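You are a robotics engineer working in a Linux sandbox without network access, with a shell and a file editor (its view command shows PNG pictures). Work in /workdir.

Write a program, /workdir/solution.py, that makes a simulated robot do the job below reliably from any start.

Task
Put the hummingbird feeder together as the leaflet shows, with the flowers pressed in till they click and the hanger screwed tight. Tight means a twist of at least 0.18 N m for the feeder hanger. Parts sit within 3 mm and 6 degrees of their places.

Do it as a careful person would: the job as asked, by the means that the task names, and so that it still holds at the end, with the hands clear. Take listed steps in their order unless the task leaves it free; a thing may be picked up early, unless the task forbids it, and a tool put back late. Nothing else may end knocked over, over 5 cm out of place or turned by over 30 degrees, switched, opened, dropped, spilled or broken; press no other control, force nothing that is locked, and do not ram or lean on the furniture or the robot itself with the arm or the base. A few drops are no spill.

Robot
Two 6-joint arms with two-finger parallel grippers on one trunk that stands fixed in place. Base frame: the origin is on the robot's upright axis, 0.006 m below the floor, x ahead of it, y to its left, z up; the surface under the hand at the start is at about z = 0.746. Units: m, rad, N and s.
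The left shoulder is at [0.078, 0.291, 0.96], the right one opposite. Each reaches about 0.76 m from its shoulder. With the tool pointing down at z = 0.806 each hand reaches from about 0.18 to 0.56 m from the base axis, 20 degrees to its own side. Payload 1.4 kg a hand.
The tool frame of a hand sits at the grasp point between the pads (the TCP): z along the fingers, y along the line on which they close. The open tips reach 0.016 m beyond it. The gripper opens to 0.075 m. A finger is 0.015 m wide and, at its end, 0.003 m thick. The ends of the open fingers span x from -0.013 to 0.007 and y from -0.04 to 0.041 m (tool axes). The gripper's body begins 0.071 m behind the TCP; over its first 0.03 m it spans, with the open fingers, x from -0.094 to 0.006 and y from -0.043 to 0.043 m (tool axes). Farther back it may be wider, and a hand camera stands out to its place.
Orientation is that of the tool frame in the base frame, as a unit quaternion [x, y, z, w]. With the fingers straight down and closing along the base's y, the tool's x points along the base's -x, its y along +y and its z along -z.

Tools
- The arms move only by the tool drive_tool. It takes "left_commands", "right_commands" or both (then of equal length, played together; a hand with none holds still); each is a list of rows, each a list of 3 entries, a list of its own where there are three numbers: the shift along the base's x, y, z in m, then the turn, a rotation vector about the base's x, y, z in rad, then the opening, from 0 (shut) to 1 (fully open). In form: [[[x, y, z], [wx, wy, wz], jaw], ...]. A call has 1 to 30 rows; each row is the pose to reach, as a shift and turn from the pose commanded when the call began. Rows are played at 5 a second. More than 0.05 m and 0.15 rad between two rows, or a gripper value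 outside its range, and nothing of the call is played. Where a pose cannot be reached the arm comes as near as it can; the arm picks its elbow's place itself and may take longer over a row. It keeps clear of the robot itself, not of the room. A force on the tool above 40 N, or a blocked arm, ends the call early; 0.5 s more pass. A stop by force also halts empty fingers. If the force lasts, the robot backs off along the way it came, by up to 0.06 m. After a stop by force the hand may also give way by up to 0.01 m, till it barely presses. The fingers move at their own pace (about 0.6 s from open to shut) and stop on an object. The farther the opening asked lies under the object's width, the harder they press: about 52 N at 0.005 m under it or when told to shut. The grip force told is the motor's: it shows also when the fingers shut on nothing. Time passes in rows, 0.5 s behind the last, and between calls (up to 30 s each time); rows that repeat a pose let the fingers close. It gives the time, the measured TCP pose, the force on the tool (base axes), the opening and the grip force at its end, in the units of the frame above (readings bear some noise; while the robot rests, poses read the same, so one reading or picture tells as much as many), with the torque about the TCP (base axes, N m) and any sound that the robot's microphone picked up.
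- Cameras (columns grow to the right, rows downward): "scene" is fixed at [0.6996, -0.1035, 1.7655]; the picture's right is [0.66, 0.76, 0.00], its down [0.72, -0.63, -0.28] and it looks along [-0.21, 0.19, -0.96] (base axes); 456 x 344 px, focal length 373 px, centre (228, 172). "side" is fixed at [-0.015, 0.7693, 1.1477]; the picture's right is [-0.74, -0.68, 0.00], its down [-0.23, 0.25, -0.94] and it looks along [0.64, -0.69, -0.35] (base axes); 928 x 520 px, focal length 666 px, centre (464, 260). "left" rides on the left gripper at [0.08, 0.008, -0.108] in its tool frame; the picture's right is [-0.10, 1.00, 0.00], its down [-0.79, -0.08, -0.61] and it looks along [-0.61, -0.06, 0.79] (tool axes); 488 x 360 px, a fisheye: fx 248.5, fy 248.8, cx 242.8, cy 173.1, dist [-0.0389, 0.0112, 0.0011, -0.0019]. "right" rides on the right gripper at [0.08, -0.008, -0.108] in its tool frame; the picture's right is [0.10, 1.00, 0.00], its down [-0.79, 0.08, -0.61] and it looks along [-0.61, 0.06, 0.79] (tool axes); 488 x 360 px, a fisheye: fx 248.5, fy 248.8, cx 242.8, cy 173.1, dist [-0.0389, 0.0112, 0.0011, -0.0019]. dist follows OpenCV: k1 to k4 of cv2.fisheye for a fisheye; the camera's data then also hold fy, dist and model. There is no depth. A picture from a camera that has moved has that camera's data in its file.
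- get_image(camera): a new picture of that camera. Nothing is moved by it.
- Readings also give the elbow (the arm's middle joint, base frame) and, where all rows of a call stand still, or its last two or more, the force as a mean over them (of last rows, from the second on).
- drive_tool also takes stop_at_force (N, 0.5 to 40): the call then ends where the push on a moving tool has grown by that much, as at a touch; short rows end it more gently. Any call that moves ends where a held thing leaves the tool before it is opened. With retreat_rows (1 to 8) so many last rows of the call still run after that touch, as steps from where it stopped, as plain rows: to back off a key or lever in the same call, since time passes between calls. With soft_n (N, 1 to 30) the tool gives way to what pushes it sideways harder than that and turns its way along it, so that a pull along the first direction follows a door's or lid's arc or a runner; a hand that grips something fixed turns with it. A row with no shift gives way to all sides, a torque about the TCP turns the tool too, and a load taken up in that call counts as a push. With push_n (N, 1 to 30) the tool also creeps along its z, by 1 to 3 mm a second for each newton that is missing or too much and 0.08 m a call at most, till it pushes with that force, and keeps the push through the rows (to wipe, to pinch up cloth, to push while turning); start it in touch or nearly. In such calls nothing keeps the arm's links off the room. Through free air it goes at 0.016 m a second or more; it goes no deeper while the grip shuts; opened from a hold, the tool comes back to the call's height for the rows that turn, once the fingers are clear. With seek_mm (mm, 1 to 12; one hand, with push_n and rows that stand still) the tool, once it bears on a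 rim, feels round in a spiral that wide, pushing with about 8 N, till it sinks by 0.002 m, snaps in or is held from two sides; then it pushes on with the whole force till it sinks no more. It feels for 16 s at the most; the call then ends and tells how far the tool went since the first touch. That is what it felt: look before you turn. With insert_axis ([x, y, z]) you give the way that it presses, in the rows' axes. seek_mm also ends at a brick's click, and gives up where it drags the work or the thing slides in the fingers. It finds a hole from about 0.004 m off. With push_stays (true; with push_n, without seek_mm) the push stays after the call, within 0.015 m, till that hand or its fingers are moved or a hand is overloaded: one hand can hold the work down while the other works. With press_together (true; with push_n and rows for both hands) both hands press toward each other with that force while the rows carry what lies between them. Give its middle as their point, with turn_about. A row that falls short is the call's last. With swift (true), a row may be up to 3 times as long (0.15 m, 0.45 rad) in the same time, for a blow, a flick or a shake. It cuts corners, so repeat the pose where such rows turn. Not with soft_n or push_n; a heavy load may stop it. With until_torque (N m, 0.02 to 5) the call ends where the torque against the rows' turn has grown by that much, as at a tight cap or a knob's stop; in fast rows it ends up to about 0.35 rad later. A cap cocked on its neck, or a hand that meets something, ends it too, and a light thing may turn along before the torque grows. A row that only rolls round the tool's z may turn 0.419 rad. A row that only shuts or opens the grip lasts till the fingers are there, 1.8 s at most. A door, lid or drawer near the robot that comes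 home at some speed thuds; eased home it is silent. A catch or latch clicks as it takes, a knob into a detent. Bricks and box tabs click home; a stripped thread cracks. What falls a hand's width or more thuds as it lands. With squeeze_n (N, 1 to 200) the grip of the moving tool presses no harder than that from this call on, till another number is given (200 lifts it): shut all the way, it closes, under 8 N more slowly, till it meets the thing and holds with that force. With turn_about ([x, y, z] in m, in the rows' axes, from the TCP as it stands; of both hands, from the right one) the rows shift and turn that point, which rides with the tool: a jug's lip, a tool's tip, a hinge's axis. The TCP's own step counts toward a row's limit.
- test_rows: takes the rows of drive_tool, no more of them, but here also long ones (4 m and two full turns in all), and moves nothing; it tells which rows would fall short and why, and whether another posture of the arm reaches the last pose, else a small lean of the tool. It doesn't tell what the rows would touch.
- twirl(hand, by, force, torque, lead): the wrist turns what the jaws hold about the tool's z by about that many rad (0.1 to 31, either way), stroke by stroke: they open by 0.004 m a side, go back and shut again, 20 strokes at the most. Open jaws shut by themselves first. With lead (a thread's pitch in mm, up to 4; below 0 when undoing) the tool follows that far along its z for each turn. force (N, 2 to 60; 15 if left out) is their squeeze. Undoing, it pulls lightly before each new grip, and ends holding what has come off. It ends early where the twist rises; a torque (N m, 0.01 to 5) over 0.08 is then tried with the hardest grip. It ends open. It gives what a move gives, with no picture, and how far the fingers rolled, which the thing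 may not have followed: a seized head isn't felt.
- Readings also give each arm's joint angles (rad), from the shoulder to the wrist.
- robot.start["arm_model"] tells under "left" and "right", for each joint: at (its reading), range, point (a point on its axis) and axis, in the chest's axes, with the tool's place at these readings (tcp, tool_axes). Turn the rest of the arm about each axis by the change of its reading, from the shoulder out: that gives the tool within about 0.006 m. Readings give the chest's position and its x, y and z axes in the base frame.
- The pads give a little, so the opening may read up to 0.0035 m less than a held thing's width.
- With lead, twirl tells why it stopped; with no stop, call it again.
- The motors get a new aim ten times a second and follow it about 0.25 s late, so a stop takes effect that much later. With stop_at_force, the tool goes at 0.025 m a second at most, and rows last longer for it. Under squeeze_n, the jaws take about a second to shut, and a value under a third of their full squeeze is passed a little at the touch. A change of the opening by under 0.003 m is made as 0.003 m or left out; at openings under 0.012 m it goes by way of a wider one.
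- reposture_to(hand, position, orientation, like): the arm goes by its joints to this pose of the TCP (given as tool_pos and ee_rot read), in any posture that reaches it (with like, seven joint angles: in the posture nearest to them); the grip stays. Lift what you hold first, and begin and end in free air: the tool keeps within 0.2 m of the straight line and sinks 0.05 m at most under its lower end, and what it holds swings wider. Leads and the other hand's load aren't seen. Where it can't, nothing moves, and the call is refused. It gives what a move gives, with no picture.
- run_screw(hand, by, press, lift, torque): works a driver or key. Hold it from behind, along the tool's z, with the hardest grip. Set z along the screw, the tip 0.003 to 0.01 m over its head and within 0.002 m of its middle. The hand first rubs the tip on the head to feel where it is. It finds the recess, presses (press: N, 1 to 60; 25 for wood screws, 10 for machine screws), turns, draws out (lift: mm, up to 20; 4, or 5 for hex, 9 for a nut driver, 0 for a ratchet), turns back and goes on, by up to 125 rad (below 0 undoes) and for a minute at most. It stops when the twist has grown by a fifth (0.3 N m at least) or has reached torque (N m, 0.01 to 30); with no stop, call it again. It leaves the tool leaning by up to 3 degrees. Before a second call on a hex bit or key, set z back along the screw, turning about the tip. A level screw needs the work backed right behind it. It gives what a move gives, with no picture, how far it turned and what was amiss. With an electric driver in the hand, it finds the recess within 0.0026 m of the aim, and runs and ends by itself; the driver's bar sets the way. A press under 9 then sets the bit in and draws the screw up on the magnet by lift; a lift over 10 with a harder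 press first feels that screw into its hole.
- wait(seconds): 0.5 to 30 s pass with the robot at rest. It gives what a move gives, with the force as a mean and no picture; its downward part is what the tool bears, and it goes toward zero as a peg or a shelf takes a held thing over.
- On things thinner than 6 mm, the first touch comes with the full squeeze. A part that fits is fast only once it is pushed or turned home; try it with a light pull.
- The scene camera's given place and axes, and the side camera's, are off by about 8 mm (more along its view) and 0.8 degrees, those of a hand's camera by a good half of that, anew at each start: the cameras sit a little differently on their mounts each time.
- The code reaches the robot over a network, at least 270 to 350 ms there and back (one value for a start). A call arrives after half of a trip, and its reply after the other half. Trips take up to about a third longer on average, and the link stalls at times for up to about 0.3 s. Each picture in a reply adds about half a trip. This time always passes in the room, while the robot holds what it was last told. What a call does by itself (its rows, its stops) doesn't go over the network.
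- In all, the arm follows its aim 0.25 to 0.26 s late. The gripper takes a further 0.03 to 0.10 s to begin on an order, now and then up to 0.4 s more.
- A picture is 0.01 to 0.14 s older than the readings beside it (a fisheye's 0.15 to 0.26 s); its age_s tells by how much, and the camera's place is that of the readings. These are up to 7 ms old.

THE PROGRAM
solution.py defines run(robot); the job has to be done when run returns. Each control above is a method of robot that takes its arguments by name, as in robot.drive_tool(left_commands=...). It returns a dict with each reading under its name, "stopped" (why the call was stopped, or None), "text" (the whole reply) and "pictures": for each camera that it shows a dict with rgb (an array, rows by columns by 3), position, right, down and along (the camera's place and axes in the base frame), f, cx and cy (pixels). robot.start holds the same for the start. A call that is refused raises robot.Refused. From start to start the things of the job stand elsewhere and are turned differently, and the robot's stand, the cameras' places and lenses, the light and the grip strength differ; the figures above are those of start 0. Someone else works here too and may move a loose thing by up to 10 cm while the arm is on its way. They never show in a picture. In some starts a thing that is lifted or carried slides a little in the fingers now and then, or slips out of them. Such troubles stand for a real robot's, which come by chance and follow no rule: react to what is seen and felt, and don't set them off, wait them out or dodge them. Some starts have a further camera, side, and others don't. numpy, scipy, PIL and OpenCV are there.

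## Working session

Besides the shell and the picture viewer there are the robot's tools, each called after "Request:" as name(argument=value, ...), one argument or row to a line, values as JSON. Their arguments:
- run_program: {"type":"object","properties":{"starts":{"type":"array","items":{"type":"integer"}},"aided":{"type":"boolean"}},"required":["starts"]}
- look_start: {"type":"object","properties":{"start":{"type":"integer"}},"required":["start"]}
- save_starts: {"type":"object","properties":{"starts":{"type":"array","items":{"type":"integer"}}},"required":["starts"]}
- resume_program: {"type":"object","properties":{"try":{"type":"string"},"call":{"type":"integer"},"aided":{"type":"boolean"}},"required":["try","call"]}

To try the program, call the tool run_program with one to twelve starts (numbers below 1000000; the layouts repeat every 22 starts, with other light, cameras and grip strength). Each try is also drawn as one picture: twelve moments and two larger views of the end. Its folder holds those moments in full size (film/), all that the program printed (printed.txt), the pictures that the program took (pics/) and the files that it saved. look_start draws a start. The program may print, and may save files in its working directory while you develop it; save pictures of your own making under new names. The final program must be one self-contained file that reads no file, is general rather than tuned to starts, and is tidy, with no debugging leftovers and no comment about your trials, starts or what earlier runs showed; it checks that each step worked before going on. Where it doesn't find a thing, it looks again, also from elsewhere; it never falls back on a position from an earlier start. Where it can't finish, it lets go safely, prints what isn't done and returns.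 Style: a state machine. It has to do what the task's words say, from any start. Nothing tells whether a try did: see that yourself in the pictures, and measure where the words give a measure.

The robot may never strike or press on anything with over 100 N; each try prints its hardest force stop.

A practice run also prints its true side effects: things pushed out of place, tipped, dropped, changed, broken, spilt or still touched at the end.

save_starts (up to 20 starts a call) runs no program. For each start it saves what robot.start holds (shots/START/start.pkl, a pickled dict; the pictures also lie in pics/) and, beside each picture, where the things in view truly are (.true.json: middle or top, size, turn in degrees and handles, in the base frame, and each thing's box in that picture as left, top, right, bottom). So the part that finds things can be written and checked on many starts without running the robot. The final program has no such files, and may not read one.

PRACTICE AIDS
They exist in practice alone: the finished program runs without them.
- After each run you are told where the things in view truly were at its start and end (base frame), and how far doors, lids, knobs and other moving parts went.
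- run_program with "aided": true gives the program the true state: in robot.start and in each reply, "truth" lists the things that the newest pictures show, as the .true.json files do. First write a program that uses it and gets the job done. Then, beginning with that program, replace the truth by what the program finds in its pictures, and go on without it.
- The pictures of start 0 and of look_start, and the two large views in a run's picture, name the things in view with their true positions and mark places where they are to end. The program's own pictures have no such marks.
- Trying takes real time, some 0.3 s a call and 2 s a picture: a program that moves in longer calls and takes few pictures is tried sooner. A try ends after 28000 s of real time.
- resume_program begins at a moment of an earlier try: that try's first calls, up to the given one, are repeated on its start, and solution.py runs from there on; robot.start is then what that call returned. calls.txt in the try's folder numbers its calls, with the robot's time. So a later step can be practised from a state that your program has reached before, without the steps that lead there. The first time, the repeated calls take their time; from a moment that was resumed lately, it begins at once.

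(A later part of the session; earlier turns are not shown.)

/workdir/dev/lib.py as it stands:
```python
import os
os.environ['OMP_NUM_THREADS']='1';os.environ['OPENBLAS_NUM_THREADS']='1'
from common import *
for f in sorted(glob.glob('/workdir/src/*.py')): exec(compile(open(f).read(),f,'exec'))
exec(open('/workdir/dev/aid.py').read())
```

```bash
cd /workdir && sed -n 1,417p src/i_job.py
```

```text
# ---------------------------------------------------------------------------
# The state machine
# ---------------------------------------------------------------------------
class State(Enum):
    SURVEY = "survey"            # find the large things and calibrate the arms on them
    SEARCH = "search"            # inspect unexplained colour; sweep the table for what is missing
    CHOOSE = "choose"            # take the leaflet's next step
    APPROACH = "approach"        # plan a grasp and look at the part from just above it
    RAKE = "rake"                # draw a part nearer that is too far away to grasp
    GRASP = "grasp"
    CARRY = "carry"              # to the feeder, or to a free spot for a better grasp
    SET_DOWN = "set_down"
    INSERT = "insert"            # over the rod, into a port or onto the stud
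    VERIFY = "verify"            # see that the part sits in its place
    PRESS = "press"              # a flower, till it clicks
    SCREW = "screw"              # the hanger, by one stroke
    CHECK = "check"              # look the finished feeder over
    RECOVER = "recover"
    GIVE_UP = "give_up"
    DONE = "done"


# Heights (mm) over its seat: where a part's foot meets a rim on its way down, and where that way ends.
DESCENTS = {COVER: (58, 46, -1), FLOWER: (10.7, 4), GUARD: (27, 15, -1), HANGER: (11, 4)}
# Places that together cover the table: arm, bearing (degrees, outward) and distance.
SWEEP = [(hand, *place) for hand in HANDS for place in
         ((-35, 0.3), (-35, 0.55), (-10, 0.62), (-5, 0.42), (15, 0.6), (10, 0.22), (35, 0.45), (70, 0.32))]
PROUD = 3.5 * MM                 # a flower or the hanger stands so high over its seat before it is driven home
TIGHT = 0.25                     # N m, with a margin over the 0.18 that is asked
HARDEST = 33                     # N, the hardest push
MAX_SETBACKS, MAX_STEPS = 25, 500


class Job(Rig):
    """Each state is a method that does one step, checks it and returns the next state."""

    def __init__(self, robot):
        super().__init__(robot)
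        self.arms = list(self.world.arms.values())
        self.arm, self.part = self.arms[0], None         # the arm at work, and the part that it works on
        self.pick = self.goal = None                     # the holds in which that is taken and let go
        self.planned, self.proper = None, True           # the pose that the pick is for; False: a mere pinch
        self.dish_place = None                           # where the dish is being moved to
        self.clues, self.inspected, self.swept = [], [], 0
        self.screwed, self.twists = 0.0, [0.0]           # how far the hanger has turned, and against what
        self.setbacks, self.unsure = 0, False            # after a setback the feeder's place is in doubt

    def run(self):
        state = State.SURVEY
        for _ in range(MAX_STEPS):
            if state is State.DONE:
                return
            try:
                state = getattr(self, state.value)()
            except Exception as setback:         # an unforeseen fault is met like any other setback
                print(f"{state.value}: {setback}")
                self.setbacks, self.unsure = self.setbacks + 1, True
                state = State.RECOVER if self.setbacks < MAX_SETBACKS else State.GIVE_UP
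        self.give_up()

    @property
    def dish(self):
        return self.world.one(DISH)

    @property
    def holding(self):
        return self.part in self.world.parts and self.part.holder is self.arm

    def jostled(self, shift, turn):
        """Allows for the feeder having slid (mm) and turned (degrees) under a touch."""
        self.world.loosen(self.dish, spread_of([shift, shift, 0], [0, 0, turn]))
        for cover in (part for part in self.world.all(COVER) if part.holder is self.dish):
            self.world.loosen(cover, spread_of([0.2, 0.2, 0], [0, 0, turn]))

    # -- finding the parts ---------------------------------------------------
    def survey(self):
        world = self.world
        for camera in ("scene", *HANDS):
            if not world.all(RACK):
                self.scout(camera)
        for arm in sorted(self.arms, key=lambda arm: -arm.side * arm.tool[1, 3]):
            self.park(arm)
        self.clues = self.scout("scene").clues()
        for arm in self.arms:
            marks = [world.middle(part) for part in world.parts if part.shape in (DISH, COVER, RACK)]
            marks = sorted(marks, key=arm.kinematics.distance) or [np.array([0.45, 0.15 * arm.side, world.table])]
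            for opening in (45 * MM, FULL_OPENING):
                self.open(arm, opening)
                world.see_fingers(self.picture(arm.name))
            for mark, distance, swing in zip((marks[:2] * 3), (0.32, 0.26, 0.22), (0, -0.3, 0.4)):
                scout = self.view(mark, [arm], distance, swing * arm.side)
                if scout:
                    world.see_fingers(scout.picture)
        return State.SEARCH

    def fresh(self, clues, inspected):
        """The clues that have not been inspected and that no known part accounts for."""
        small = [part for part in self.world.parts if part.shape.extent < 0.05]
        return [clue for clue in clues if all(norm((clue - place)[:2]) > 0.02 for place in inspected)
                and all(norm((clue - self.world.middle(part))[:2]) > part.shape.extent + 6 * MM for part in small)]

    def inspect(self, clue):
        """Looks at a clue, and from other sides too while it stays hidden or unexplained."""
        self.inspected.append(clue)
        for scout in filter(None, (self.view(clue, self.arms, 0.19, swing) for swing in (0, 0.9, -0.9))):
            hidden = [clue] if self.world.screen(scout.picture, [])(clue[None])[0] else []
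            if all(norm((other - clue)[:2]) > 0.05 for other in self.fresh(scout.clues() + hidden, [])):
                break

    def search(self):
        world = self.world
        self.clues = sorted(self.fresh(self.clues, self.inspected), key=lambda clue: norm(clue - self.arm.tool[:3, 3]))
        if self.clues and world.missing():
            self.inspect(self.clues[0])
            return State.SEARCH
        stuck = any(all(part.done for part in world.all(shape)) for shape in [RACK, DISH] + world.unfinished()[:1])
        if self.swept < len(SWEEP) * (2 if stuck else bool(world.missing() and self.part is None)):
            if self.swept % 8 == 0:
                for arm in self.arms:
                    self.park(arm)
                self.clues, self.inspected = self.scout("scene").clues(), []
            hand, bearing, distance = SWEEP[self.swept % len(SWEEP)]
            arm, self.swept = world.arms[hand], self.swept + 1
            place = arm.kinematics.base + distance * rot(EZ * bearing * DEG * arm.side)[:, 0]
            scout = self.view(np.r_[place[:2], world.table], [arm], 0.28)
            self.clues += scout.clues() if scout else []
            world.fallen.update(shape for shape in world.missing() if shape in SEATS)
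            return State.SEARCH
        if stuck:
            return State.GIVE_UP
        self.swept = 0
        return State.CHOOSE

    # -- choosing what to do -------------------------------------------------
    def choose(self):
        world = self.world
        if not world.unfinished():
            return State.CHECK
        scout = self.scout("scene")
        self.clues = self.fresh(scout.clues(), self.inspected)
        if self.unsure and not scout.support(self.dish):
            self.view(world.middle(self.dish), self.arms, 0.3)
        self.unsure = False
        parts = [part for part in world.all(world.unfinished()[0]) if not part.done]
        if self.clues or not parts:
            return State.SEARCH
        self.part = min(parts, key=lambda part: (
            part.holder is None, len(part.failures) // 3, world.rests(part),
            world.reach(world.middle(part)) + 0.1 * tilt_of(world.pose(part))))
        movable = (self.part.holder or world.rests(self.part)) and not any(part.holder for part in world.all(HANGER))
        self.dish_place = self.better_dish_place() if movable and len(self.dish.failures) < 4 else None
        if self.dish_place is not None:
            self.part = self.dish
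        return State.VERIFY if self.part.holder else State.APPROACH

    def better_dish_place(self):
        """A free place where the feeder is much easier to work on, or None."""
        world, relief = self.world, Relief(self.world, 1.5 * MM, self.dish)
        places = np.vstack([world.middle(self.dish)[:2], world.table_places()])
        room, reach = relief.room(places), world.reach(places)
        cost = over(reach, 0.39, 0.03) + over(0.31, reach, 0.03) + over(0.15, room, 0.035)
        cost += sum(over(0.27, (at[:2] - places) @ way[:2], 0.03) for at, way in world.walls())
        cost += over(0.155, places[:, 0] - PLATFORM.corners[:, 0].max(), 0.022)
        cost += over(norm(places - places[0], axis=1), 0.1, 0.3)
        cost[1:][room[1:] < 0.11] = np.inf
        for part in (part for part in world.parts if part.shape in SEATS and not part.done):
            ways = [over(arm.kinematics.distance(places), 0.42, 0.12) for arm in self.arms
                    if arm.kinematics.distance(world.middle(part)) < 0.62]
            cost += np.min([np.full(len(places), 2.0)] + ways, 0)
            near = norm(places - world.middle(part)[:2], axis=1) < DISH.radius + part.shape.extent + 0.06
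            cost += 4 * max(len(part.failures) - 1, 0) * near
        return places[cost.argmin()] if cost.min() < cost[0] - (3 if COVER in world.unfinished() else 6) else None

    def planner(self):
        """A planner for the part that knows the holds in which it can reach its goal."""
        world, shape = self.world, self.part.shape
        planner = Planner(world, self.part)
        if shape is DISH:
            planner.add_goals(planner.holds(DISH.resting(self.dish_place, world.table, 0)))
            return planner
        for holder, point in world.seats(shape):
            at = pose(apply(world.pose(holder), point) + EZ * PROUD)
            if shape is HANGER:          # upright, with room for a half turn clockwise
                for arm in self.arms:
                    yaws = arm.kinematics.bearing(at[:3, 3]) + np.array([90, 45, 0, -45, -90]) * DEG
                    holds = [hold for hold in planner.holds(at, yaws, [0.0]) if hold.arm is arm]
                    planner.add_goals([holds[0].dearer(holds[2].cost)] if len(holds) == len(yaws) else [])
            else:                        # tipped forward, so that the camera sees under the part
                holds = planner.holds(at, pitches=np.arange(0, 46, 5) * DEG)
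                solids, gap = world.solids([self.part]), apply(at, circle(7, DESCENTS[shape][0] + 3, 8))
                for hold in holds:
                    blind = hidden_by(solids, (hold.tool @ hold.arm.mount)[:3, 3], gap).any()
                    planner.add_goals([hold.dearer(((hold.pitch - 20 * DEG) / (18 * DEG))**2 + 3 * blind)])
        return planner

    # -- moving a part -------------------------------------------------------
    def approach(self):
        world, part, planner = self.world, self.part, self.planner()
        self.pick, self.proper = planner.best_pick(), True
        if part is not self.dish and (self.pick is None or self.pick.cost > 5):
            for rough in filter(None, (planner.best_haul(), planner.best_rake())):
                if self.pick is None or rough.cost < self.pick.cost - 1:
                    self.pick, self.proper = rough, False
        if self.pick is None:
            raise Setback(f"no way to take up the {part.shape.name}")
        self.arm, self.planned = self.pick.arm, world.pose(part)
        self.servos[self.arm].opening = min(self.pick.opening + 14 * MM, FULL_OPENING)
        self.travel(self.arm, moved(self.pick.tool, EZ * HOVER))
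        scout = self.scout(self.arm.name)
        if part in world.parts and scout.hides(part):
            raise Setback(f"the {part.shape.name} cannot be seen from here")
        if part not in world.parts or not scout.support(part):
            self.lose(part)
            raise Setback(f"the {part.shape.name} is not where it was")
        change = step_to(self.planned, world.pose(part))
        if (norm(change[:3]) > 6 * MM or angle_between(self.planned[:3, 2], world.pose(part)[:3, 2]) > 10 * DEG
                or not self.clear(self.grasp_pose(), self.pick.opening)):
            return State.APPROACH
        return State.RAKE if self.pick.grip is RAKE_GRIP else State.GRASP

    def clear(self, tool, opening):
        return Relief(self.world, 0, self.part).clearance(tool[None], gripper_at(opening).points)[0] > 0

    def lose(self, part):
        """Forgets a part's place, and has the search begin there."""
        self.clues, self.inspected = [np.r_[self.world.middle(part)[:2], self.world.table + 0.015]], []
        if part.shape is not DISH:
            self.world.remove(part)
            self.world.fallen.add(part.shape)

    def grasp_pose(self, back=0.0):
        """The planned grasp, carried over to where the part is now seen, and drawn up in the fingers' plane."""
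        now, lever = self.world.pose(self.part), EZ * self.pick.grip.height
        turn = turn_onto(self.planned[:3, 2], now[:3, 2])[2] if abs(now[2, 2]) < 0.7 and self.proper else 0.0
        tool = self.pick._replace(point=self.pick.point + apply(now, lever) - apply(self.planned, lever),
                                  yaw=self.pick.yaw + turn).tool
        return moved(tool, back * unit(EZ - tool[2, 1] * tool[:3, 1]))

    def rake(self):
        world, part, arm = self.world, self.part, self.arm
        self.servos[arm].opening = 0.0
        for height in (18 * MM, 9 * MM):
            self.settle(arm, moved(self.grasp_pose(), EZ * height), 2 * MM, 3)
            self.look(arm, part)
        tool, reach = self.grasp_pose(), world.reach(world.middle(part))
        way = -0.05 * rot(EZ * self.pick.yaw)[:, 0]
        self.glide(arm, tool, 0.003, free=False)
        self.bear_down(arm, 1.2)
        self.glide(arm, moved(tool, way), 0.005, push=1.2, free=False)
        self.bear_down(arm, 0)
        self.rise(arm, HOVER)
        world.put_down(part, moved(world.pose(part), way), 8)
        if not self.scout(arm.name).support(part) or world.reach(world.middle(part)) > reach - 0.01:
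            raise Setback(f"the {part.shape.name} has not slid along with the fingertips")
        return State.CHOOSE

    def grasp(self):
        part, arm = self.part, self.arm
        self.servos[arm].opening = self.pick.opening
        stops = ((40, 3), (24, 1.5), (12, 1.5), (0, 1.5)) if self.pick.roll else ((16, 2.5), (0, 1.2))
        for back, tolerance in np.multiply(stops, MM):
            for _ in range(3):
                self.settle(arm, self.grasp_pose(back), tolerance, 4)
                seen = self.look(arm, part)[part].support > (0.4 if back else 0.25)
                miss = step_to(arm.tool, self.grasp_pose(back))[:3]
                if not seen or norm(miss) < 2 * tolerance:
                    break
            if not seen or norm(miss) > 3 * tolerance:
                raise Setback(f"the {part.shape.name} is not between the fingers")
        self.shut(arm)
        if not self.grips(part.shape):
            raise Setback(f"the fingers missed the {part.shape.name}")
        self.take(part)
        self.rise(arm, 0.03)
        self.draw_out(arm)
        self.look(arm, part)
        self.goal = None
        return State.CARRY if self.proper else State.SET_DOWN

    def grips(self, shape):
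        """Whether the fingers' opening fits this shape."""
        return 0.35 * GRIPS[shape].width < self.arm.width < GRIPS[shape].width + (3 if self.proper else 8) * MM

    def take(self, part):
        """The shut fingers have centred the part between them."""
        self.world.attach(part, self.arm)
        self.world.loosen(part, spread_of([0.8, 1.5, 0.8], [1.5, 1.5, 1.5], self.arm.tool[:3, :3]))
        if part.shape is FLOWER:
            part.spin_known = False
            self.world.loosen(part, spread_of([0] * 3, [2, 2, 10], self.world.pose(part)[:3, :3]))

    def carry(self):
        local = self.part.local
        slid = wrap(np.arctan2(-local[0, 2], -local[2, 2]) - self.pick.pitch + self.pick.tilt)
        held = self.pick._replace(pitch=self.pick.pitch + slid * (abs(slid) > 6 * DEG))
        self.goal, final = self.planner().best_release(held)
        if self.goal is None:
            raise Setback(f"no place for the {self.part.shape.name} as it is held")
        return State.INSERT if final and self.part is not self.dish else State.SET_DOWN

    def plumb(self, hold):
        """The pose of the part in the hand when it has the hold's tilt and place."""
        at = hold.tool @ self.part.local
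        at = pose(axes=rot(turn_onto(at[:3, 2], -tool_axes(hold.yaw, hold.tilt)[:, 2])) @ at[:3, :3])
        return moved(at, hold.point - at[:3, 2] * hold.grip.height)

    def watch(self):
        """Scouts from over the goal; the part in the hand may have slid on the way."""
        world, part, arm = self.world, self.part, self.arm
        world.loosen(part, spread_of([0.7, 0.3, 0.7], [1, 3, 1], arm.tool[:3, :3]))
        scout = self.scout(arm.name)
        if not scout.support(part):
            scout.fits.update(self.look(arm, part))
        if not self.grips(part.shape):
            raise Setback(f"the {part.shape.name} has left the fingers")
        return scout

    def set_down(self):
        world, part, arm = self.world, self.part, self.arm

        def lowest(at):              # of the load, and of the fingers once they have opened
            return apply(at, np.vstack([self.load_points(arm), gripper_at(self.pick.opening).points]))[:, 2].min()

        def tool(height):
            at = self.plumb(hold) @ inv(part.local) if self.goal else hold.tool
            return moved(at, EZ * (world.table + height - lowest(at)))

        hold = self.goal or Planner(world, part).best_drop(
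            self.pick, self.pick.point[2] - lowest(self.pick.tool) + 2 * MM, np.inf) or self.pick

        self.travel(arm, tool(0.03))
        self.watch()
        if self.headroom(arm, tool(0)) < -6 * MM:
            raise Setback("the place to set down is taken")
        for gap in (17 * MM, 6 * MM, 0):
            self.glide(arm, tool(gap), 0.004, free=False)
            if self.held_up(arm) > 5 * MM:
                break
        world.attach(part, None)
        self.open(arm, hold.opening)
        self.rise(arm, HOVER)
        at = world.pose(part)
        foot, fall = apply(at, part.shape.points), part.shape.rest_near(at) - tilt_of(at)
        world.put_down(part, turned(at, unit(cross(EZ, at[:3, 2])) * fall, foot[foot[:, 2].argmin()]), 4)
        if not self.scout(arm.name).support(part) and part in world.parts:
            self.view(world.middle(part), self.arms)
        return State.CHOOSE

    # -- putting the feeder together -----------------------------------------
    def insert(self):
        world, part, arm, hold = self.world, self.part, self.arm, self.goal
        seat = min(world.seats(part.shape), key=lambda seat: norm(apply(world.pose(seat[0]), seat[1]) - hold.point))
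        if part.shape is COVER:          # a port over a spoke, as in the leaflet
            spin = inv(world.pose(self.dish)) @ self.plumb(hold)
            hold = hold._replace(yaw=hold.yaw - wrap(np.arctan2(spin[1, 0], spin[0, 0]), 18 * DEG))
        *rims, end = DESCENTS[part.shape]
        top = rims[0] + 5

        def tool(height):
            place = apply(world.pose(seat[0]), seat[1]) + EZ * height * MM
            return pose(place, self.plumb(hold)[:3, :3]) @ inv(part.local)

        def shows_feeder(fits):
            return any(fit.good for thing, fit in fits.items() if self.dish in (thing, thing.holder))

        self.travel(arm, tool(top + 20))
        scout = self.watch()
        if seat[0] not in world.parts or not (shows_feeder(scout.fits) or shows_feeder(self.look(arm, self.dish))):
            raise Setback("the feeder is not where it was")
        if scout.fits[part].support < 0.35 and len(part.failures) < 4:
            raise Setback(f"the {part.shape.name} has slid in the fingers")
        for _ in range(4):
            for tries in (1, 2, 3):
                if norm((tool(0) - hold.tool)[:2, 3]) > 0.025:
                    return State.CARRY
                self.settle(arm, tool(top), 1 * MM, tries)
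                if tries < 3 and not shows_feeder(self.look(arm, part, self.dish)):
                    raise Setback("the feeder has shifted")
            if self.held_up(arm) > 5 * MM:
                raise Setback(f"something is in the way of the {part.shape.name}")
            if all(self.feel_in(arm, tool(rim)) for rim in rims):
                self.glide(arm, tool(end), free=False)
                if step_to(tool(end), arm.tool)[2] < 3.5 * MM:
                    break
            self.glide(arm, moved(arm.tool, EZ * step_to(arm.tool, tool(top + 4))[2]))
            self.jostled(3, 3)
            world.loosen(part, spread_of([0.7] * 3, [1, 3, 1], arm.tool[:3, :3]))
        else:
            raise Setback(f"the {part.shape.name} does not go in")
        self.jostled(3, 3)
        if part.shape is HANGER:
            self.screwed, self.twists = 0.0, [0.0]
            return State.SCREW
        world.put_in(part, seat, 1.5)
        self.open(arm, hold.opening)
        self.rise(arm, 0.025 if part.shape is FLOWER else HOVER)
        return State.VERIFY

    def seated(self, part, fits):
        """Whether the part has been seen in its place on the feeder."""
        height = SEATS[part.shape] + (PORTS[0, 2] if part.shape is FLOWER else 0)
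        return (part in fits and fits[part].good and tilt_of(part.local) < 5 * DEG
                and abs(part.local[2, 3] - height) < (4 if part.shape is HANGER and not part.done else 2.5) * MM)

    def verify(self):
        world, part = self.world, self.part
        fits = self.look(self.arm, self.dish)
        for swing in (0, 0.8):
            if not self.seated(part, fits):
                scout = self.view(world.middle(part), self.arms, 0.17, swing)
                fits = scout.fits if scout else fits
        if not self.seated(part, fits):
            self.lose(part)
            raise Setback(f"the {part.shape.name} is not in its place")
        part.done = part.shape in (COVER, GUARD) or part.clicked
        return State.CHOOSE if part.done else State.PRESS if part.shape is FLOWER else State.SCREW
```

```bash
cd /workdir && sed -n 486,580p src/i_job.py; cat src/h_rig.py; sed -n 1,30p src/g_plan.py; sed -n 195,212p src/g_plan.py
```

```text
        world.put_in(hanger, seat, 1.5)

        # Once the thread has caught, a firm push keeps the dish from turning along.
        push = 9 if self.screwed < 2.5 * np.pi else 28 if self.screwed < 8.5 * np.pi else HARDEST
        self.bear_down(arm, push)
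        while angle > last and not hanger.done:
            step = min(60 if push < 20 else 30 if self.twists[-1] < TIGHT / 2 else 12, angle - last)
            turn(angle, angle - step, push, offset)
            angle, self.screwed = angle - step, self.screwed + step * DEG
            self.twists.append(arm.moment[2])
            hanger.done = sum(twist > TIGHT for twist in self.twists[-4:]) >= 2
        self.bear_down(arm, 0)
        self.open(arm, 44 * MM)
        self.jostled(4, 10)
        self.dish.spin_known = False
        if hanger.done:
            self.rise(arm, 0.09)
            return State.CHOOSE
        if self.screwed > 16 * np.pi:
            raise Setback("the hanger does not come tight")
        turn(angle, first, 0)
        self.look(arm, self.dish)
        return State.SCREW

    def check(self):
        world = self.world
        unseen = [part for part in world.parts if part.done]
        for swing in (0, 0.9, -0.9):
            scout = self.view(world.middle(self.dish), self.arms, 0.22, swing) if unseen else None
            unseen = [part for part in unseen if not (scout and self.seated(part, scout.fits))]
        for part in unseen:
            part.done = part.clicked     # a flower that has clicked is in, unless its port is seen to be empty
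        if world.unfinished():
            raise Setback(f"the {world.unfinished()[0].name} is not seen in its place")
        for arm in self.arms:
            self.park(arm)
        silent = sum(flower.done and not flower.clicked for flower in world.all(FLOWER))
        print(f"Not done: no click was heard from {silent} of the flowers" if silent else "The feeder is put together.")
        return State.DONE

    # -- when things go wrong ------------------------------------------------
    def lift_clear(self):
        headroom = self.headroom(self.arm, self.arm.tool)
        if self.held_up(self.arm) > 3 * MM:
            headroom = min(headroom, 0)
        if headroom < 0.02:
            self.rise(self.arm, min(0.03 - headroom, 0.1))

    def recover(self):
        world, part, arm = self.world, self.part, self.arm
        if part is None:
            return State.SURVEY
        part.failures.append(self.pick.tool if self.pick else arm.tool)
        self.jostled(2, 2)
        world.forget_spins(self.dish)
        self.bear_down(arm, 0)
        if self.holding and self.grips(part.shape):
            self.lift_clear()
            self.scout("scene")
            self.goal = None
            return State.SET_DOWN
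        if self.holding:
            if part is self.dish:
                world.put_down(part, DISH.resting(world.middle(part), world.table, 0, rotvec(world.pose(part))[2]), 10)
            self.lose(part)
        self.open(arm, max(arm.width, GRIPS[part.shape].width + 12 * MM))
        self.lift_clear()
        if part in world.parts:
            scout = self.view(world.middle(part), self.arms, swing=0.5 * (-1)**len(part.failures))
            if scout and part.holder is None and not scout.support(part):
                self.lose(part)
        elif self.clues:
            scout = self.view(self.clues.pop(), [arm], 0.24)
            self.clues = scout.clues() if scout else []
        return State.SEARCH

    def give_up(self):
        """Lowers what is held till it rests on something, lets go and clears the hands."""
        arm = self.arm
        try:
            if self.holding:
                self.glide(arm, moved(arm.tool, -EZ * max(self.headroom(arm, arm.tool), 0)), free=False)
                self.world.attach(self.part, None)
            self.open(arm, arm.width + 15 * MM)
            self.lift_clear()
            for arm in self.arms:
                self.park(arm)
        except Setback as setback:
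            print(f"give_up: {setback}")
        print("Not done: " + ", ".join(shape.name for shape in self.world.unfinished()))
        return State.DONE


def run(robot):
    Job(robot).run()
# ---------------------------------------------------------------------------
# Moving and looking
# ---------------------------------------------------------------------------
FULL_OPENING = 75 * MM
GENTLE_SQUEEZE, FULL_SQUEEZE = 22, 200


class Setback(Exception):
    """A step did not work."""


class Servo:
    """Turns wanted joint readings into rows, allowing for the joints' friction and softness."""

    SLACK = np.array([2.0, 6.5, 2.5, 4.5, 4.0, 4.0]) * 1e-3      # rad by which a joint trails
    GIVE = 1 / np.array([80, 80, 80, 10, 10, 10])                # rad for each N m
    WEIGHTS = np.repeat([1, 0.2], 3)                             # of a miss in place and of one in angle

    def __init__(self, arm):
        self.arm, self.kinematics = arm, arm.kinematics
        self.opening, self.trim = FULL_OPENING, np.zeros(6)
        self.restart()

    def restart(self, push=0.0):
        """Infers the commanded pose from the measured one and the push, till the next few moves tell better."""
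        self.moves, self.lag, self.push = 0, np.zeros(6), push
        self.aim = self.kinematics.solve(self.arm.reading)[0]
        self.command = moved(self.arm.reading, step_to(self.pushing(self.aim, 0), self.pushing(self.aim, push)))

    def pushing(self, joints, push):
        """The pose to command for these joint readings and a downward push (N)."""
        strain = -push * self.GIVE * self.kinematics.jacobian(joints)[2]
        return self.kinematics.chain(joints + self.lag + self.trim + strain)[0]

    def commands(self, path, push):
        """The poses to command for a path, none farther from the last than a row can go."""
        commands = [self.command]
        for joints, self.push in zip(path, np.linspace(self.push, push, len(path) + 1)[1:]):
            self.lag = np.clip(self.lag + 2 * (joints - self.aim), -self.SLACK, self.SLACK)
            self.aim, last = joints, commands[-1]
            step = step_to(last, self.pushing(joints, self.push))
            count = int(max(norm(step[:3]) / 0.048, norm(step[3:]) / 0.145)) + 1
            commands += [moved(last, step * (i + 1) / count) for i in range(count)]
        return commands[1:]

    def rows(self, commands):
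        steps, self.command = [step_to(self.command, command) for command in commands], commands[-1]
        jaw = float(np.clip(self.opening / FULL_OPENING, 0, 1))
        return [[step[:3].tolist(), step[3:].tolist(), jaw] for step in steps]

    def correct(self):
        """Learns from where a move through free air has ended."""
        self.moves += 1
        miss = step_to(self.kinematics.chain(self.aim)[0], self.arm.reading)
        if self.moves <= 3:
            self.command = moved(self.command, miss / (self.moves + 0.5))
        else:
            rows = self.WEIGHTS[:, None] * self.kinematics.jacobian(self.aim)
            turns = np.linalg.pinv(rows, 0.025) @ (self.WEIGHTS * miss)      # none along a stretched arm
            self.trim = np.clip(self.trim - turns * min(0.25, 0.004 / np.abs(turns).max()), -0.04, 0.04)


class Rig:
    """Drives the arms and takes pictures, and keeps the world up to date."""

    def __init__(self, robot):
        self.robot, self.world = robot, World(robot.start)
        self.servos = {arm: Servo(arm) for arm in self.world.arms.values()}
        self.sounds = []

    def call(self, control, **arguments):
        try:
            reply = getattr(self.robot, control)(**arguments)
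        except self.robot.Refused as refusal:
            raise Setback(f"{control} was refused: {refusal}") from refusal
        if control != "get_image":
            self.world.read(reply)
        if reply.get("heard"):
            self.sounds.append(str(reply["heard"]))
        return reply

    def picture(self, camera):
        picture = Picture(camera, self.call("get_image", camera=camera)["pictures"][camera])
        if camera in HANDS:
            arm = self.world.arms[camera]
            arm.reading = picture.given @ inv(arm.given_mount)
        self.world.aim(picture)
        return picture

    def look(self, arm, *loose):
        """Learns from a hand's picture; the parts named may have shifted a little."""
        world, picture = self.world, self.picture(arm.name)
        fits = world.see(picture)
        for part in (part for part in loose if part in fits and not fits[part].good):
            held = part.holder is arm
            shift = spread_of([4, 1.5, 4], [4, 15, 8], arm.tool[:3, :3]) if held else spread_of([6, 6, 1], [1, 1, 6])
            fit = world.match(picture, part, shift)
            if fit.good:
                world.loosen(part, shift)
                world.accept(part, fit)
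                fits[part] = fit
        return fits

    def scout(self, camera):
        return Scout(self.world, self.picture(camera)).update()

    def drive(self, arm, commands, **options):
        servo = self.servos[arm]
        reply = self.call("drive_tool", **{arm.name + "_commands": servo.rows(commands)}, **options)
        if reply["stopped"] or "out of reach" in reply["text"]:
            servo.restart(0.0 if reply["stopped"] else np.clip(arm.force[2], 0, servo.push))
            raise Setback(reply["stopped"] or f"the {arm.name} hand has fallen short")
        return reply

    def follow(self, arm, path, push=0.0, free=True):
        """Drives through joint readings, a row for each, while the downward push (N) changes evenly."""
        commands = self.servos[arm].commands(path, push)
        for i in range(0, len(commands), 30):
            self.drive(arm, commands[i:i + 30])
        if free and norm(arm.force) < 4:
            self.servos[arm].correct()
        elif free and self.held_up(arm) > 8 * MM:
            raise Setback(f"the {arm.name} hand has come down on something")

    def held_up(self, arm):
        """How far something beneath the hand keeps it above its aim."""
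        return (arm.force[2] > 3) * step_to(arm.kinematics.chain(self.servos[arm].aim)[0], arm.reading)[2]

    def can_push(self, arm, tool, push):
        """Whether the pose that has to be commanded for this push keeps off the platform."""
        command = self.servos[arm].pushing(arm.joints_for(tool), push)
        return PLATFORM.distance(apply(command, gripper_at(FULL_OPENING).points)).min() > 10 * MM

    def bear_down(self, arm, push):
        self.follow(arm, [self.servos[arm].aim] * 4, push, free=False)

    def open(self, arm, opening):
        self.servos[arm].opening = min(opening, FULL_OPENING)
        for _ in range(3):
            self.drive(arm, [self.servos[arm].command])
            if abs(arm.width - self.servos[arm].opening) < 2 * MM:
                break

    def shut(self, arm):
        """Shuts the fingers gently, and then firmly."""
        self.servos[arm].opening = 0.0
        for _ in range(3):
            reply = self.drive(arm, [self.servos[arm].command] * 3, squeeze_n=GENTLE_SQUEEZE)
            if reply[arm.name + "_grasp_force"] > 0.6 * GENTLE_SQUEEZE:
                break
        self.drive(arm, [self.servos[arm].command] * 2, squeeze_n=FULL_SQUEEZE)

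    def glide(self, arm, tool, pace=0.008, **options):
        """Goes straight to a true pose, by at most the pace in a row."""
        kinematics = arm.kinematics
        origin = kinematics.chain(self.servos[arm].aim)[0]
        step = step_to(origin, arm.reading_for(tool))
        count = int(1.5 * max(norm(step[:3]) / pace, norm(step[3:]) / 0.1)) + 2
        shares = (1 - np.cos(np.linspace(0, np.pi, count + 1)[1:])) / 2
        return self.follow(arm, kinematics.solve(np.array([moved(origin, step * s) for s in shares]))[0], **options)

    def settle(self, arm, tool, tolerance=1.0 * MM, tries=5):
        """Glides to a pose and corrects the place till it is within the tolerance (twice that in height)."""
        for _ in range(tries):
            self.glide(arm, tool, 0.005)
            if norm(step_to(arm.tool, tool)[:3] * [1, 1, 0.5]) < tolerance:
                break

    def feel_in(self, arm, tool):
        """Lowers a part past the rim that it meets at this pose; if it catches, it circles under a light push."""
        centre = moved(tool, -EZ * 2.2 * MM)
        self.glide(arm, moved(tool, -EZ * 5 * MM), 0.003, free=False)
        for radius in (0, 4, -5, 6, -7, 8, None):
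            miss = step_to(tool, arm.tool)[:3]
            if miss[2] < -3.5 * MM or radius is None:
                return miss[2] < -3.5 * MM
            centre = moved(centre, np.clip(-0.5 * miss, -2 * MM, 2 * MM) * [1, 1, 0])
            shifts = [*circle(abs(radius), 0, 10 if radius else 2)[::-1 if radius < 0 else 1], np.zeros(3)]
            self.follow(arm, [arm.joints_for(moved(centre, shift)) for shift in shifts], 2.3, free=False)

    def load_points(self, arm):
        """Points on the gripper and on what it carries, in the tool frame."""
        points = [gripper_at(round(width, 3)).points for width in {arm.width, max(arm.width, self.servos[arm].opening)}]
        for part in self.world.parts:
            if part.rides_on(arm):
                points.append(apply(inv(arm.tool) @ self.world.pose(part), [np.zeros(3), *part.shape.points]))
        return np.vstack(points)

    def headroom(self, arm, tool):
        """How far the gripper and its load would be over what lies beneath them."""
        return Relief(self.world, 0).clearance(tool[None], self.load_points(arm))[0]

    def raised(self, arm, tool, height):
        """Joint readings for the tool lifted to that height, drawn in or tipped up as needed."""
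        ahead = rot(EZ * arm.kinematics.bearing(tool[:3, 3]))
        rise = max(height - tool[2, 3], 0)
        stretch = max(arm.kinematics.distance(tool[:3, 3]) - 0.6, 0)
        tool = moved(tool, -ahead[:, 0] * min(stretch, 2 * rise))
        changes = sorted(((inward, tip) for inward in np.arange(-0.06, 0.2, 0.02) for tip in np.arange(0, 1.2, 0.15)),
                         key=lambda c: abs(c[0]) + 0.15 * c[1])
        joints, room = arm.posture(np.array([moved(tool, np.r_[EZ * rise - inward * ahead[:, 0], -tip * ahead[:, 1]])
                                             for inward, tip in changes]))
        return joints[(room > min(0.03, rise)).argmax()]

    def route(self, arm, tool):
        """Joint readings along the lowest clear way, up, across and down, to a true pose."""
        goal, room = arm.posture(tool)
        if room < -0.06:
            raise Setback(f"the {arm.name} arm cannot reach there")
        tight, roomy, points = Relief(self.world, 1.5 * MM), Relief(self.world, 14 * MM), self.load_points(arm)
        ends = tight.clearance(np.array([arm.tool, tool]), points)
        for order, height in product(range(3), min(arm.tool[2, 3], tool[2, 3]) + np.arange(0, 0.3, 0.02)):
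            up, down = self.raised(arm, arm.tool, height), self.raised(arm, tool, height)
            corners = [arm.joints, up, (up, np.r_[up[0], down[1:]], np.r_[down[0], up[1:]])[order], down, goal]
            joints = [arm.joints]
            for a, b in zip(corners, corners[1:]):
                steps = np.array([arm.kinematics.jacobian(q) @ (b - a) for q in np.linspace(a, b, 4)])
                count = max(norm(steps[:, :3], axis=1).max() / 0.035, norm(steps[:, 3:], axis=1).max() / 0.125)
                joints += list(np.linspace(a, b, 4 * int(count + 0.9) + 1)[1:])
            tools = np.array([arm.stand @ arm.kinematics.chain(q + arm.errors[Arm.OFFSET])[0] for q in joints])
            away = np.array([norm(tools[:, :2, 3] - end[:2, 3], axis=1)
                             + 0.05 * norm(tools[:, :3, :3] - end[:3, :3], axis=(1, 2)) for end in tools[[0, -1]]])
            ends = np.minimum(ends, tight.clearance(tools[[0, -1]], points))
            wanted = np.minimum(0.025, (ends[:, None] - 3 * MM + 0.2 * away).min(0))
            if ((tight.clearance(tools, points) > wanted).all()
                    and (roomy.clearance(tools[away.min(0) > 0.09], points) > 0).all()):
                return joints[4:-1:4] + joints[-2:-1] + [arm.joints_for(tool)] * 2
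        raise Setback(f"no clear way for the {arm.name} arm")

    def travel(self, arm, tool):
        """Brings the other arm out of the way, and this one to a true pose."""
        self.park(self.world.arms[OTHER[arm.name]])
        self.follow(arm, self.route(arm, tool))

    def rise(self, arm, by):
        """Goes straight up, as far as the arm can go of this distance."""
        heights = np.arange(by, 0, -0.005)
        room = arm.posture(np.array([moved(arm.tool, EZ * height) for height in heights]))[1]
        self.glide(arm, moved(arm.tool, EZ * heights[(room > -0.04).argmax() if room.max() > -0.04 else -1]))

    def draw_out(self, arm):
        """If the load reaches under the platform, takes it out sideways by the shortest way."""
        points = self.load_points(arm)
        if under_platform(apply(arm.tool, points)).any():
            tools = np.array([moved(arm.tool, shift) for far in range(10, 130, 10) for shift in circle(far, 0, 8)])
            clear = Relief(self.world, 4 * MM).clearance(tools, points) > 0
            if not clear.any():
                raise Setback("no way out from under the platform")
            self.glide(arm, tools[clear.argmax()])

    def park(self, arm):
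        """Folds the arm, turned as far outward as the wall allows."""
        tools = [pose(arm.kinematics.base + rot(EZ * bearing) @ [0.2, 0, 0.07], tool_axes(bearing, 22 * DEG))
                 for bearing in np.array([36, 24, 12, 0]) * DEG * arm.side]
        if all(norm((tool - arm.tool)[:3, 3]) > 0.04 for tool in tools):
            clear = (tool for tool in tools if all((at - tool[:3, 3]) @ way > 0.15 for at, way in self.world.walls()))
            self.follow(arm, self.route(arm, next(clear, tools[-1])))

    def view(self, place, arms, distance=0.2, swing=0.0):
        """Points a hand camera at a place from about this distance, and scouts its picture."""
        relief, views = Relief(self.world, 20 * MM), []
        for arm, far, side, rise in product(arms, (0, 0.04, 0.08, 0.14, 0.2), (0, -0.5, 0.5), range(25, 80, 9)):
            bearing = arm.kinematics.bearing(place)
            yaw = bearing + swing + side
            eye = place - (distance + far) * tool_axes(yaw, (90 - rise) * DEG)[:, 2]
            axes = tool_axes(yaw, (67 - rise) * DEG)
            tool = pose(eye - axes @ arm.mount[:3, 3], axes)
            joints, room = arm.posture(tool)
            if room > 0.08 and joints[2] > 0.9 and arm.keeps_apart(tool) and tool[2, 3] > relief.table + 0.085:
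                blind = PLATFORM.hides(eye, place + circle(20, 0, 8), 0).mean()
                cost = far / 0.04 + 2 * abs(side) + abs(rise - 52) / 12 + 3 * arm.kinematics.distance(place) + 9 * blind
                views.append((cost, arm, tool))
        for _, arm, tool in sorted(views, key=lambda view: view[0]):
            if relief.clearance(tool[None], self.load_points(arm))[0] > 0.04:
                if not any(part.holder is arm for part in self.world.parts):
                    self.servos[arm].opening = FULL_OPENING
                self.travel(arm, tool)
                return self.scout(arm.name)
        return None


# ---------------------------------------------------------------------------
# Planning grasps and regrasps
#
# In a proper grasp the fingers close on a level line across a part's axis.  Pitch and tilt
# are angles about that line, so the grasp keeps their difference, its lean.
# ---------------------------------------------------------------------------
# Where a part is held: how high on its axis, how wide it is there, and that point's tool x and z.
Grip = namedtuple("Grip", "height width ahead depth")


def grips_in_mm(table):
    return {shape: Grip(*np.multiply(grip, MM)) for shape, grip in table.items()}


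GRIPS = grips_in_mm({DISH: (66, 10, 0, 9), COVER: (24, 31, 0, 7), FLOWER: (21.5, 24, 0, 9.5),
                     GUARD: (12, 48, 0, 10), HANGER: (11.5, 28, 0, 8)})
FOOT_GRIPS = grips_in_mm({FLOWER: (12.3, 24, -4, 6.5), GUARD: (4, 48, -2, 7)})        # from the underside
STUD_GRIP = Grip(77.5 * MM, 5 * MM, 2 * MM, 11.5 * MM)
RAKE_GRIP = Grip(0, 0, 2 * MM, 9.5 * MM)
# Tilts (degrees) at which a part may be let go over the table, and the tilts it then settles at.
RELEASES = {DISH: {0: 0}, COVER: {0: 0}, FLOWER: {0: 0, 75: 75, 90: 75, 100: 75},
            GUARD: {0: 0, 10: 0, 25: 0, 90: 90, 100: 90}, HANGER: {0: 0, 15: 0, 20: 0, 25: 0, 100: 100}}
YAWS = np.arange(-180, 180, 15) * DEG
PITCHES = np.arange(-40, 61, 5) * DEG
REGRASP_COST = 4.0
HOVER = 0.05


class Hold(namedtuple("Hold", "point yaw pitch tilt grip roll cost arm gap", defaults=(0.0, 0.0, None, 0.0))):
    """A way to hold a part: the point between the fingers, the tool's angles and the part's tilt."""
        """For a part beyond a proper grasp: a pinch with which it can be brought to a better place."""
        at = self.world.pose(self.part)
        foot = apply(at, self.shape.points)[:, 2].min()
        for pick in islice(self.pinches(), 10):
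            if self.best_drop(pick, pick.point[2] - foot, max(self.world.reach(pick.point) - 0.05, 0.45)):
                return pick
        return None

    def best_rake(self):
        """For a part at the very end of the reach: the fingertips laid flat over its top, to draw it nearer."""
        points = apply(self.world.pose(self.part), self.shape.points)
        top = points[points[:, 2] > points[:, 2].max() - 2 * MM].mean(0) + EZ * 4 * MM
        ways = product(self.world.arms.values(), range(58, 76, 2), (-75, 75)) if self.world.reach(top) > 0.64 else []
        holds = self.rate([Hold(top, arm.kinematics.bearing(top), pitch * DEG, 0, RAKE_GRIP, roll * DEG, 8)
                           for arm, pitch, roll in ways])
        return min(holds, key=lambda hold: hold.cost, default=None)
```

```bash
cd /workdir && cat dev/snap.py dev/t49.py dev/x_far.py dev/o.sh; ls; ls dev | tr '\n' ' '
```

```text
"""restore(run,n) -> (Job, Picture) in the current src, as the run's program had it when picture n came"""
from lib import *
import sys,functools
@functools.lru_cache(1)
def snaps(run):
    f=rundir(run)+'/snaps.pkl'
    if not os.path.exists(f):
        import replay,io,contextlib
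        ns=replay.program(rundir(run)+'/solution.py'); exec(open('/workdir/dev/pack.py').read(),ns); S={}; pic=ns['Rig'].picture
        def g(s,c): r=pic(s,c); S[ns['RP'].i]=ns['pack'](s.world); return r
        ns['Rig'].picture=g
        with contextlib.redirect_stdout(io.StringIO()): replay.play(run,ns)
        pickle.dump(S,open(f,'wb'))
    return pickle.load(open(f,'rb')),getlog(run)
def restore(run,n):
    S,L=snaps(run); s=S[n]; J=Job(type('R',(),dict(start=L[0][2]))); W=J.world; k=len(s['used'])
    C=np.zeros((k,k)); C[np.triu_indices(k)]=s['cov']; C=C+np.triu(C,1).T; W.covariance=np.zeros((s['n'],)*2); W.covariance[np.ix_(s['used'],s['used'])]=C
    W.table=s['table']
    for k,v in s['stands'].items(): W.stands[k][0][:]=v
    for h,a in s['arms'].items():
        for k,v in a.items(): setattr(W.arms[h],k,v.copy() if v.ndim else float(v))
        J.servos[W.arms[h]].restart()
    W.parts=[Part(None,None,None) for _ in s['parts']]
    for p,d in zip(W.parts,s['parts']):
        vars(p).update(d); p.shape={q.name:q for q in COUNTS}[d['shape']]; h=d['holder']; p.holder=None if h is None else W.arms[h] if isinstance(h,str) else W.parts[h]
    c=L[n][1]['camera']; P=Picture(c,L[n][2]['pictures'][c]); W.aim(P); J.truth=[t for t in L[n][2].get('truth',[]) if t['name'] in KIND]
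    return J,P
def overlay(fit,size=300,wide=.62):
    P=fit.picture; t=Trace(P,fit.shape,fit.pose,fit.hidden); off,st=P.edges(t.px,t.normals,t.colours,2); ok=(np.abs(off)<.8)&(st>2.5)
    c=(t.px.max(0)+t.px.min(0))/2; q=np.ptp(t.px,axis=0).max()*wide+4; k=size/2/q
    im=cv2.warpAffine(np.clip(P.rgb*1.3,0,255).astype(np.uint8),np.array([[k,0,size/2-k*c[0]],[0,k,size/2-k*c[1]]]),(size,size),flags=cv2.INTER_CUBIC)
    for u,o in zip(t.px,ok): cv2.circle(im,tuple(int(v) for v in ((u-c)*k+size/2)*16),20,(0,255,255) if o else (255,0,255),-1,cv2.LINE_AA,4)
    return im
if __name__=='__main__':
    ims=[];lab=[]
    for a in sys.argv[2:]:
        n,k=a.split(':'); J,P=restore(sys.argv[1],int(n))
        for p,f in J.world.see(P).items():
            if p.shape.name[0] in k and f.share>.15: ims.append(overlay(f)); lab.append(f'{n} {f.support:.2f}')
    sheet(ims,min(4,len(ims)),labels=lab)
# crops of a true place in all pictures of a run
from snap import *
run=sys.argv[1]; at=np.array(eval(sys.argv[2]))/1e3; S,L=snaps(run); R=[]
for n in sorted(S):
    if len(sys.argv)>3 and not int(sys.argv[3])<=n<=int(sys.argv[4]): continue
    if L[n][1]['camera']=='scene' and n>8: continue
    J,P=restore(run,n); c=P.pixels(at); d=norm(at-P.pose[:3,3])
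    if P.shows(c) and not J.world.screen(P,J.world.all(FLOWER))(at[None])[0]:
        q=.04/d*P.focal[0]; k=90/q
        R.append((d,n,cv2.warpAffine(L[n][2]['pictures'][P.name]['rgb'],np.array([[k,0,90-k*c[0]],[0,k,90-k*c[1]]]),(180,180),flags=cv2.INTER_CUBIC)))
R=sorted(sorted(R,key=lambda r:r[0])[:20],key=lambda r:r[1])
sheet([r[2] for r in R],10,labels=[f'{r[1]} {r[0]:.2f}' for r in R],name=os.environ.get('OUT','/workdir/dev/a.png'))
def run(robot):
    J=Job(robot); W=J.world
    def far(): return [p for p in W.all(FLOWER) if W.reach(W.middle(p))>0.66]
    def choose():
        if not far(): print('all near',len(W.all(FLOWER))); return State.DONE
        J.part=min(far(),key=lambda p:W.reach(W.middle(p))); return State.APPROACH
    J.choose=choose; g=J.grasp
    def grasp(): print(f'r={W.reach(W.middle(J.part)):.3f}',hs(J.pick),f'J3 {J.arm.joints_for(J.grasp_pose())[2]:.2f}'); return g()
    J.grasp=grasp; J.carry=lambda:State.SET_DOWN
    drive_job(J,State.SURVEY)
run=recorded(run)
#!/bin/sh
# o.sh RUN from to : compact log
awk -v a=${2:-0} -v b=${3:-99999} '$1>=a && $1<=b' /workdir/runs/$1/o.txt | sed -E 's/ (l|r):[0-9.\/]+//g; s/ +/ /g; s/ cpu [0-9]+//; s/0\.([0-9]+)\//.\1\//g; s/\| [acdfhlr]+ /| /; s/\[ /[/g; s/\. / /g; s/\.\]/]/g' | cut -c1-190
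dev
pics
runs
shots
solution.py
src
start0
a.png a1.png a11.png a16.png a21.png aid.py b.png blind.py c.py c_shapes_old.py common.py cover.png crops.pkl crops.py dish.png e.py e1.py e2.py e3.py e4.py e5.py ed.py ends.py fake.py final_033.py final_043.py fing.py flower.png fr.py fr2.py gcrop.py guard.png hanger.png holds.py hyp.pkl hyp.py hyp2.py id1.py id1_1.pkl id1_11.pkl id1_16.pkl id1_21.pkl id2.py id3.pkl id3.py id4.py id5.py id5_q.pkl ins.py lib.py mk.sh o.sh o1.txt o2.txt pack.py prof.py racks.pkl rec.py replay.py res.py resid.py resid_007_start16.pkl resid_009_start21.pkl resid_010_start1.pkl resid_010_start16.pkl resid_010_start21.pkl shapes_p.py show.py slides.py snap.py sol009.py sol011.py src_033 src_040 src_042 src_043 src_ctx3 src_run12 t1.py t10.py t11.py t12.py t13.py t14.py t15.py t16.py t17.py t18.py t19.py t1a.txt t1b.txt t2.py t20.py t21.py t22.py t23.py t24.py t25.py t25.txt t26.py t27.py t28.py t29.py t3.py t30.py t31.py t32.py t33.py t34.py t35.py t36.py t37.py t38.py t4.py t40.py t41.py t42.py t43.py t44.py t45.py t46.py t47.py t48.py t49.py t5.py t6.py t7.py t8.py t9.py t_world.py tf.txt th.txt tl.py trace.py trk.py tune.py tw.pkl tw.py unused.py v1.py v2.py v3.py v4.py v5.py v6.py v7.py x.py x1.py x2.py x3.py x4.py x5.py x_base.py x_far.py x_fs.py x_head.txt x_press.py x_seek.py x_self.py x_short.py xlib.py yaw.py 
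```

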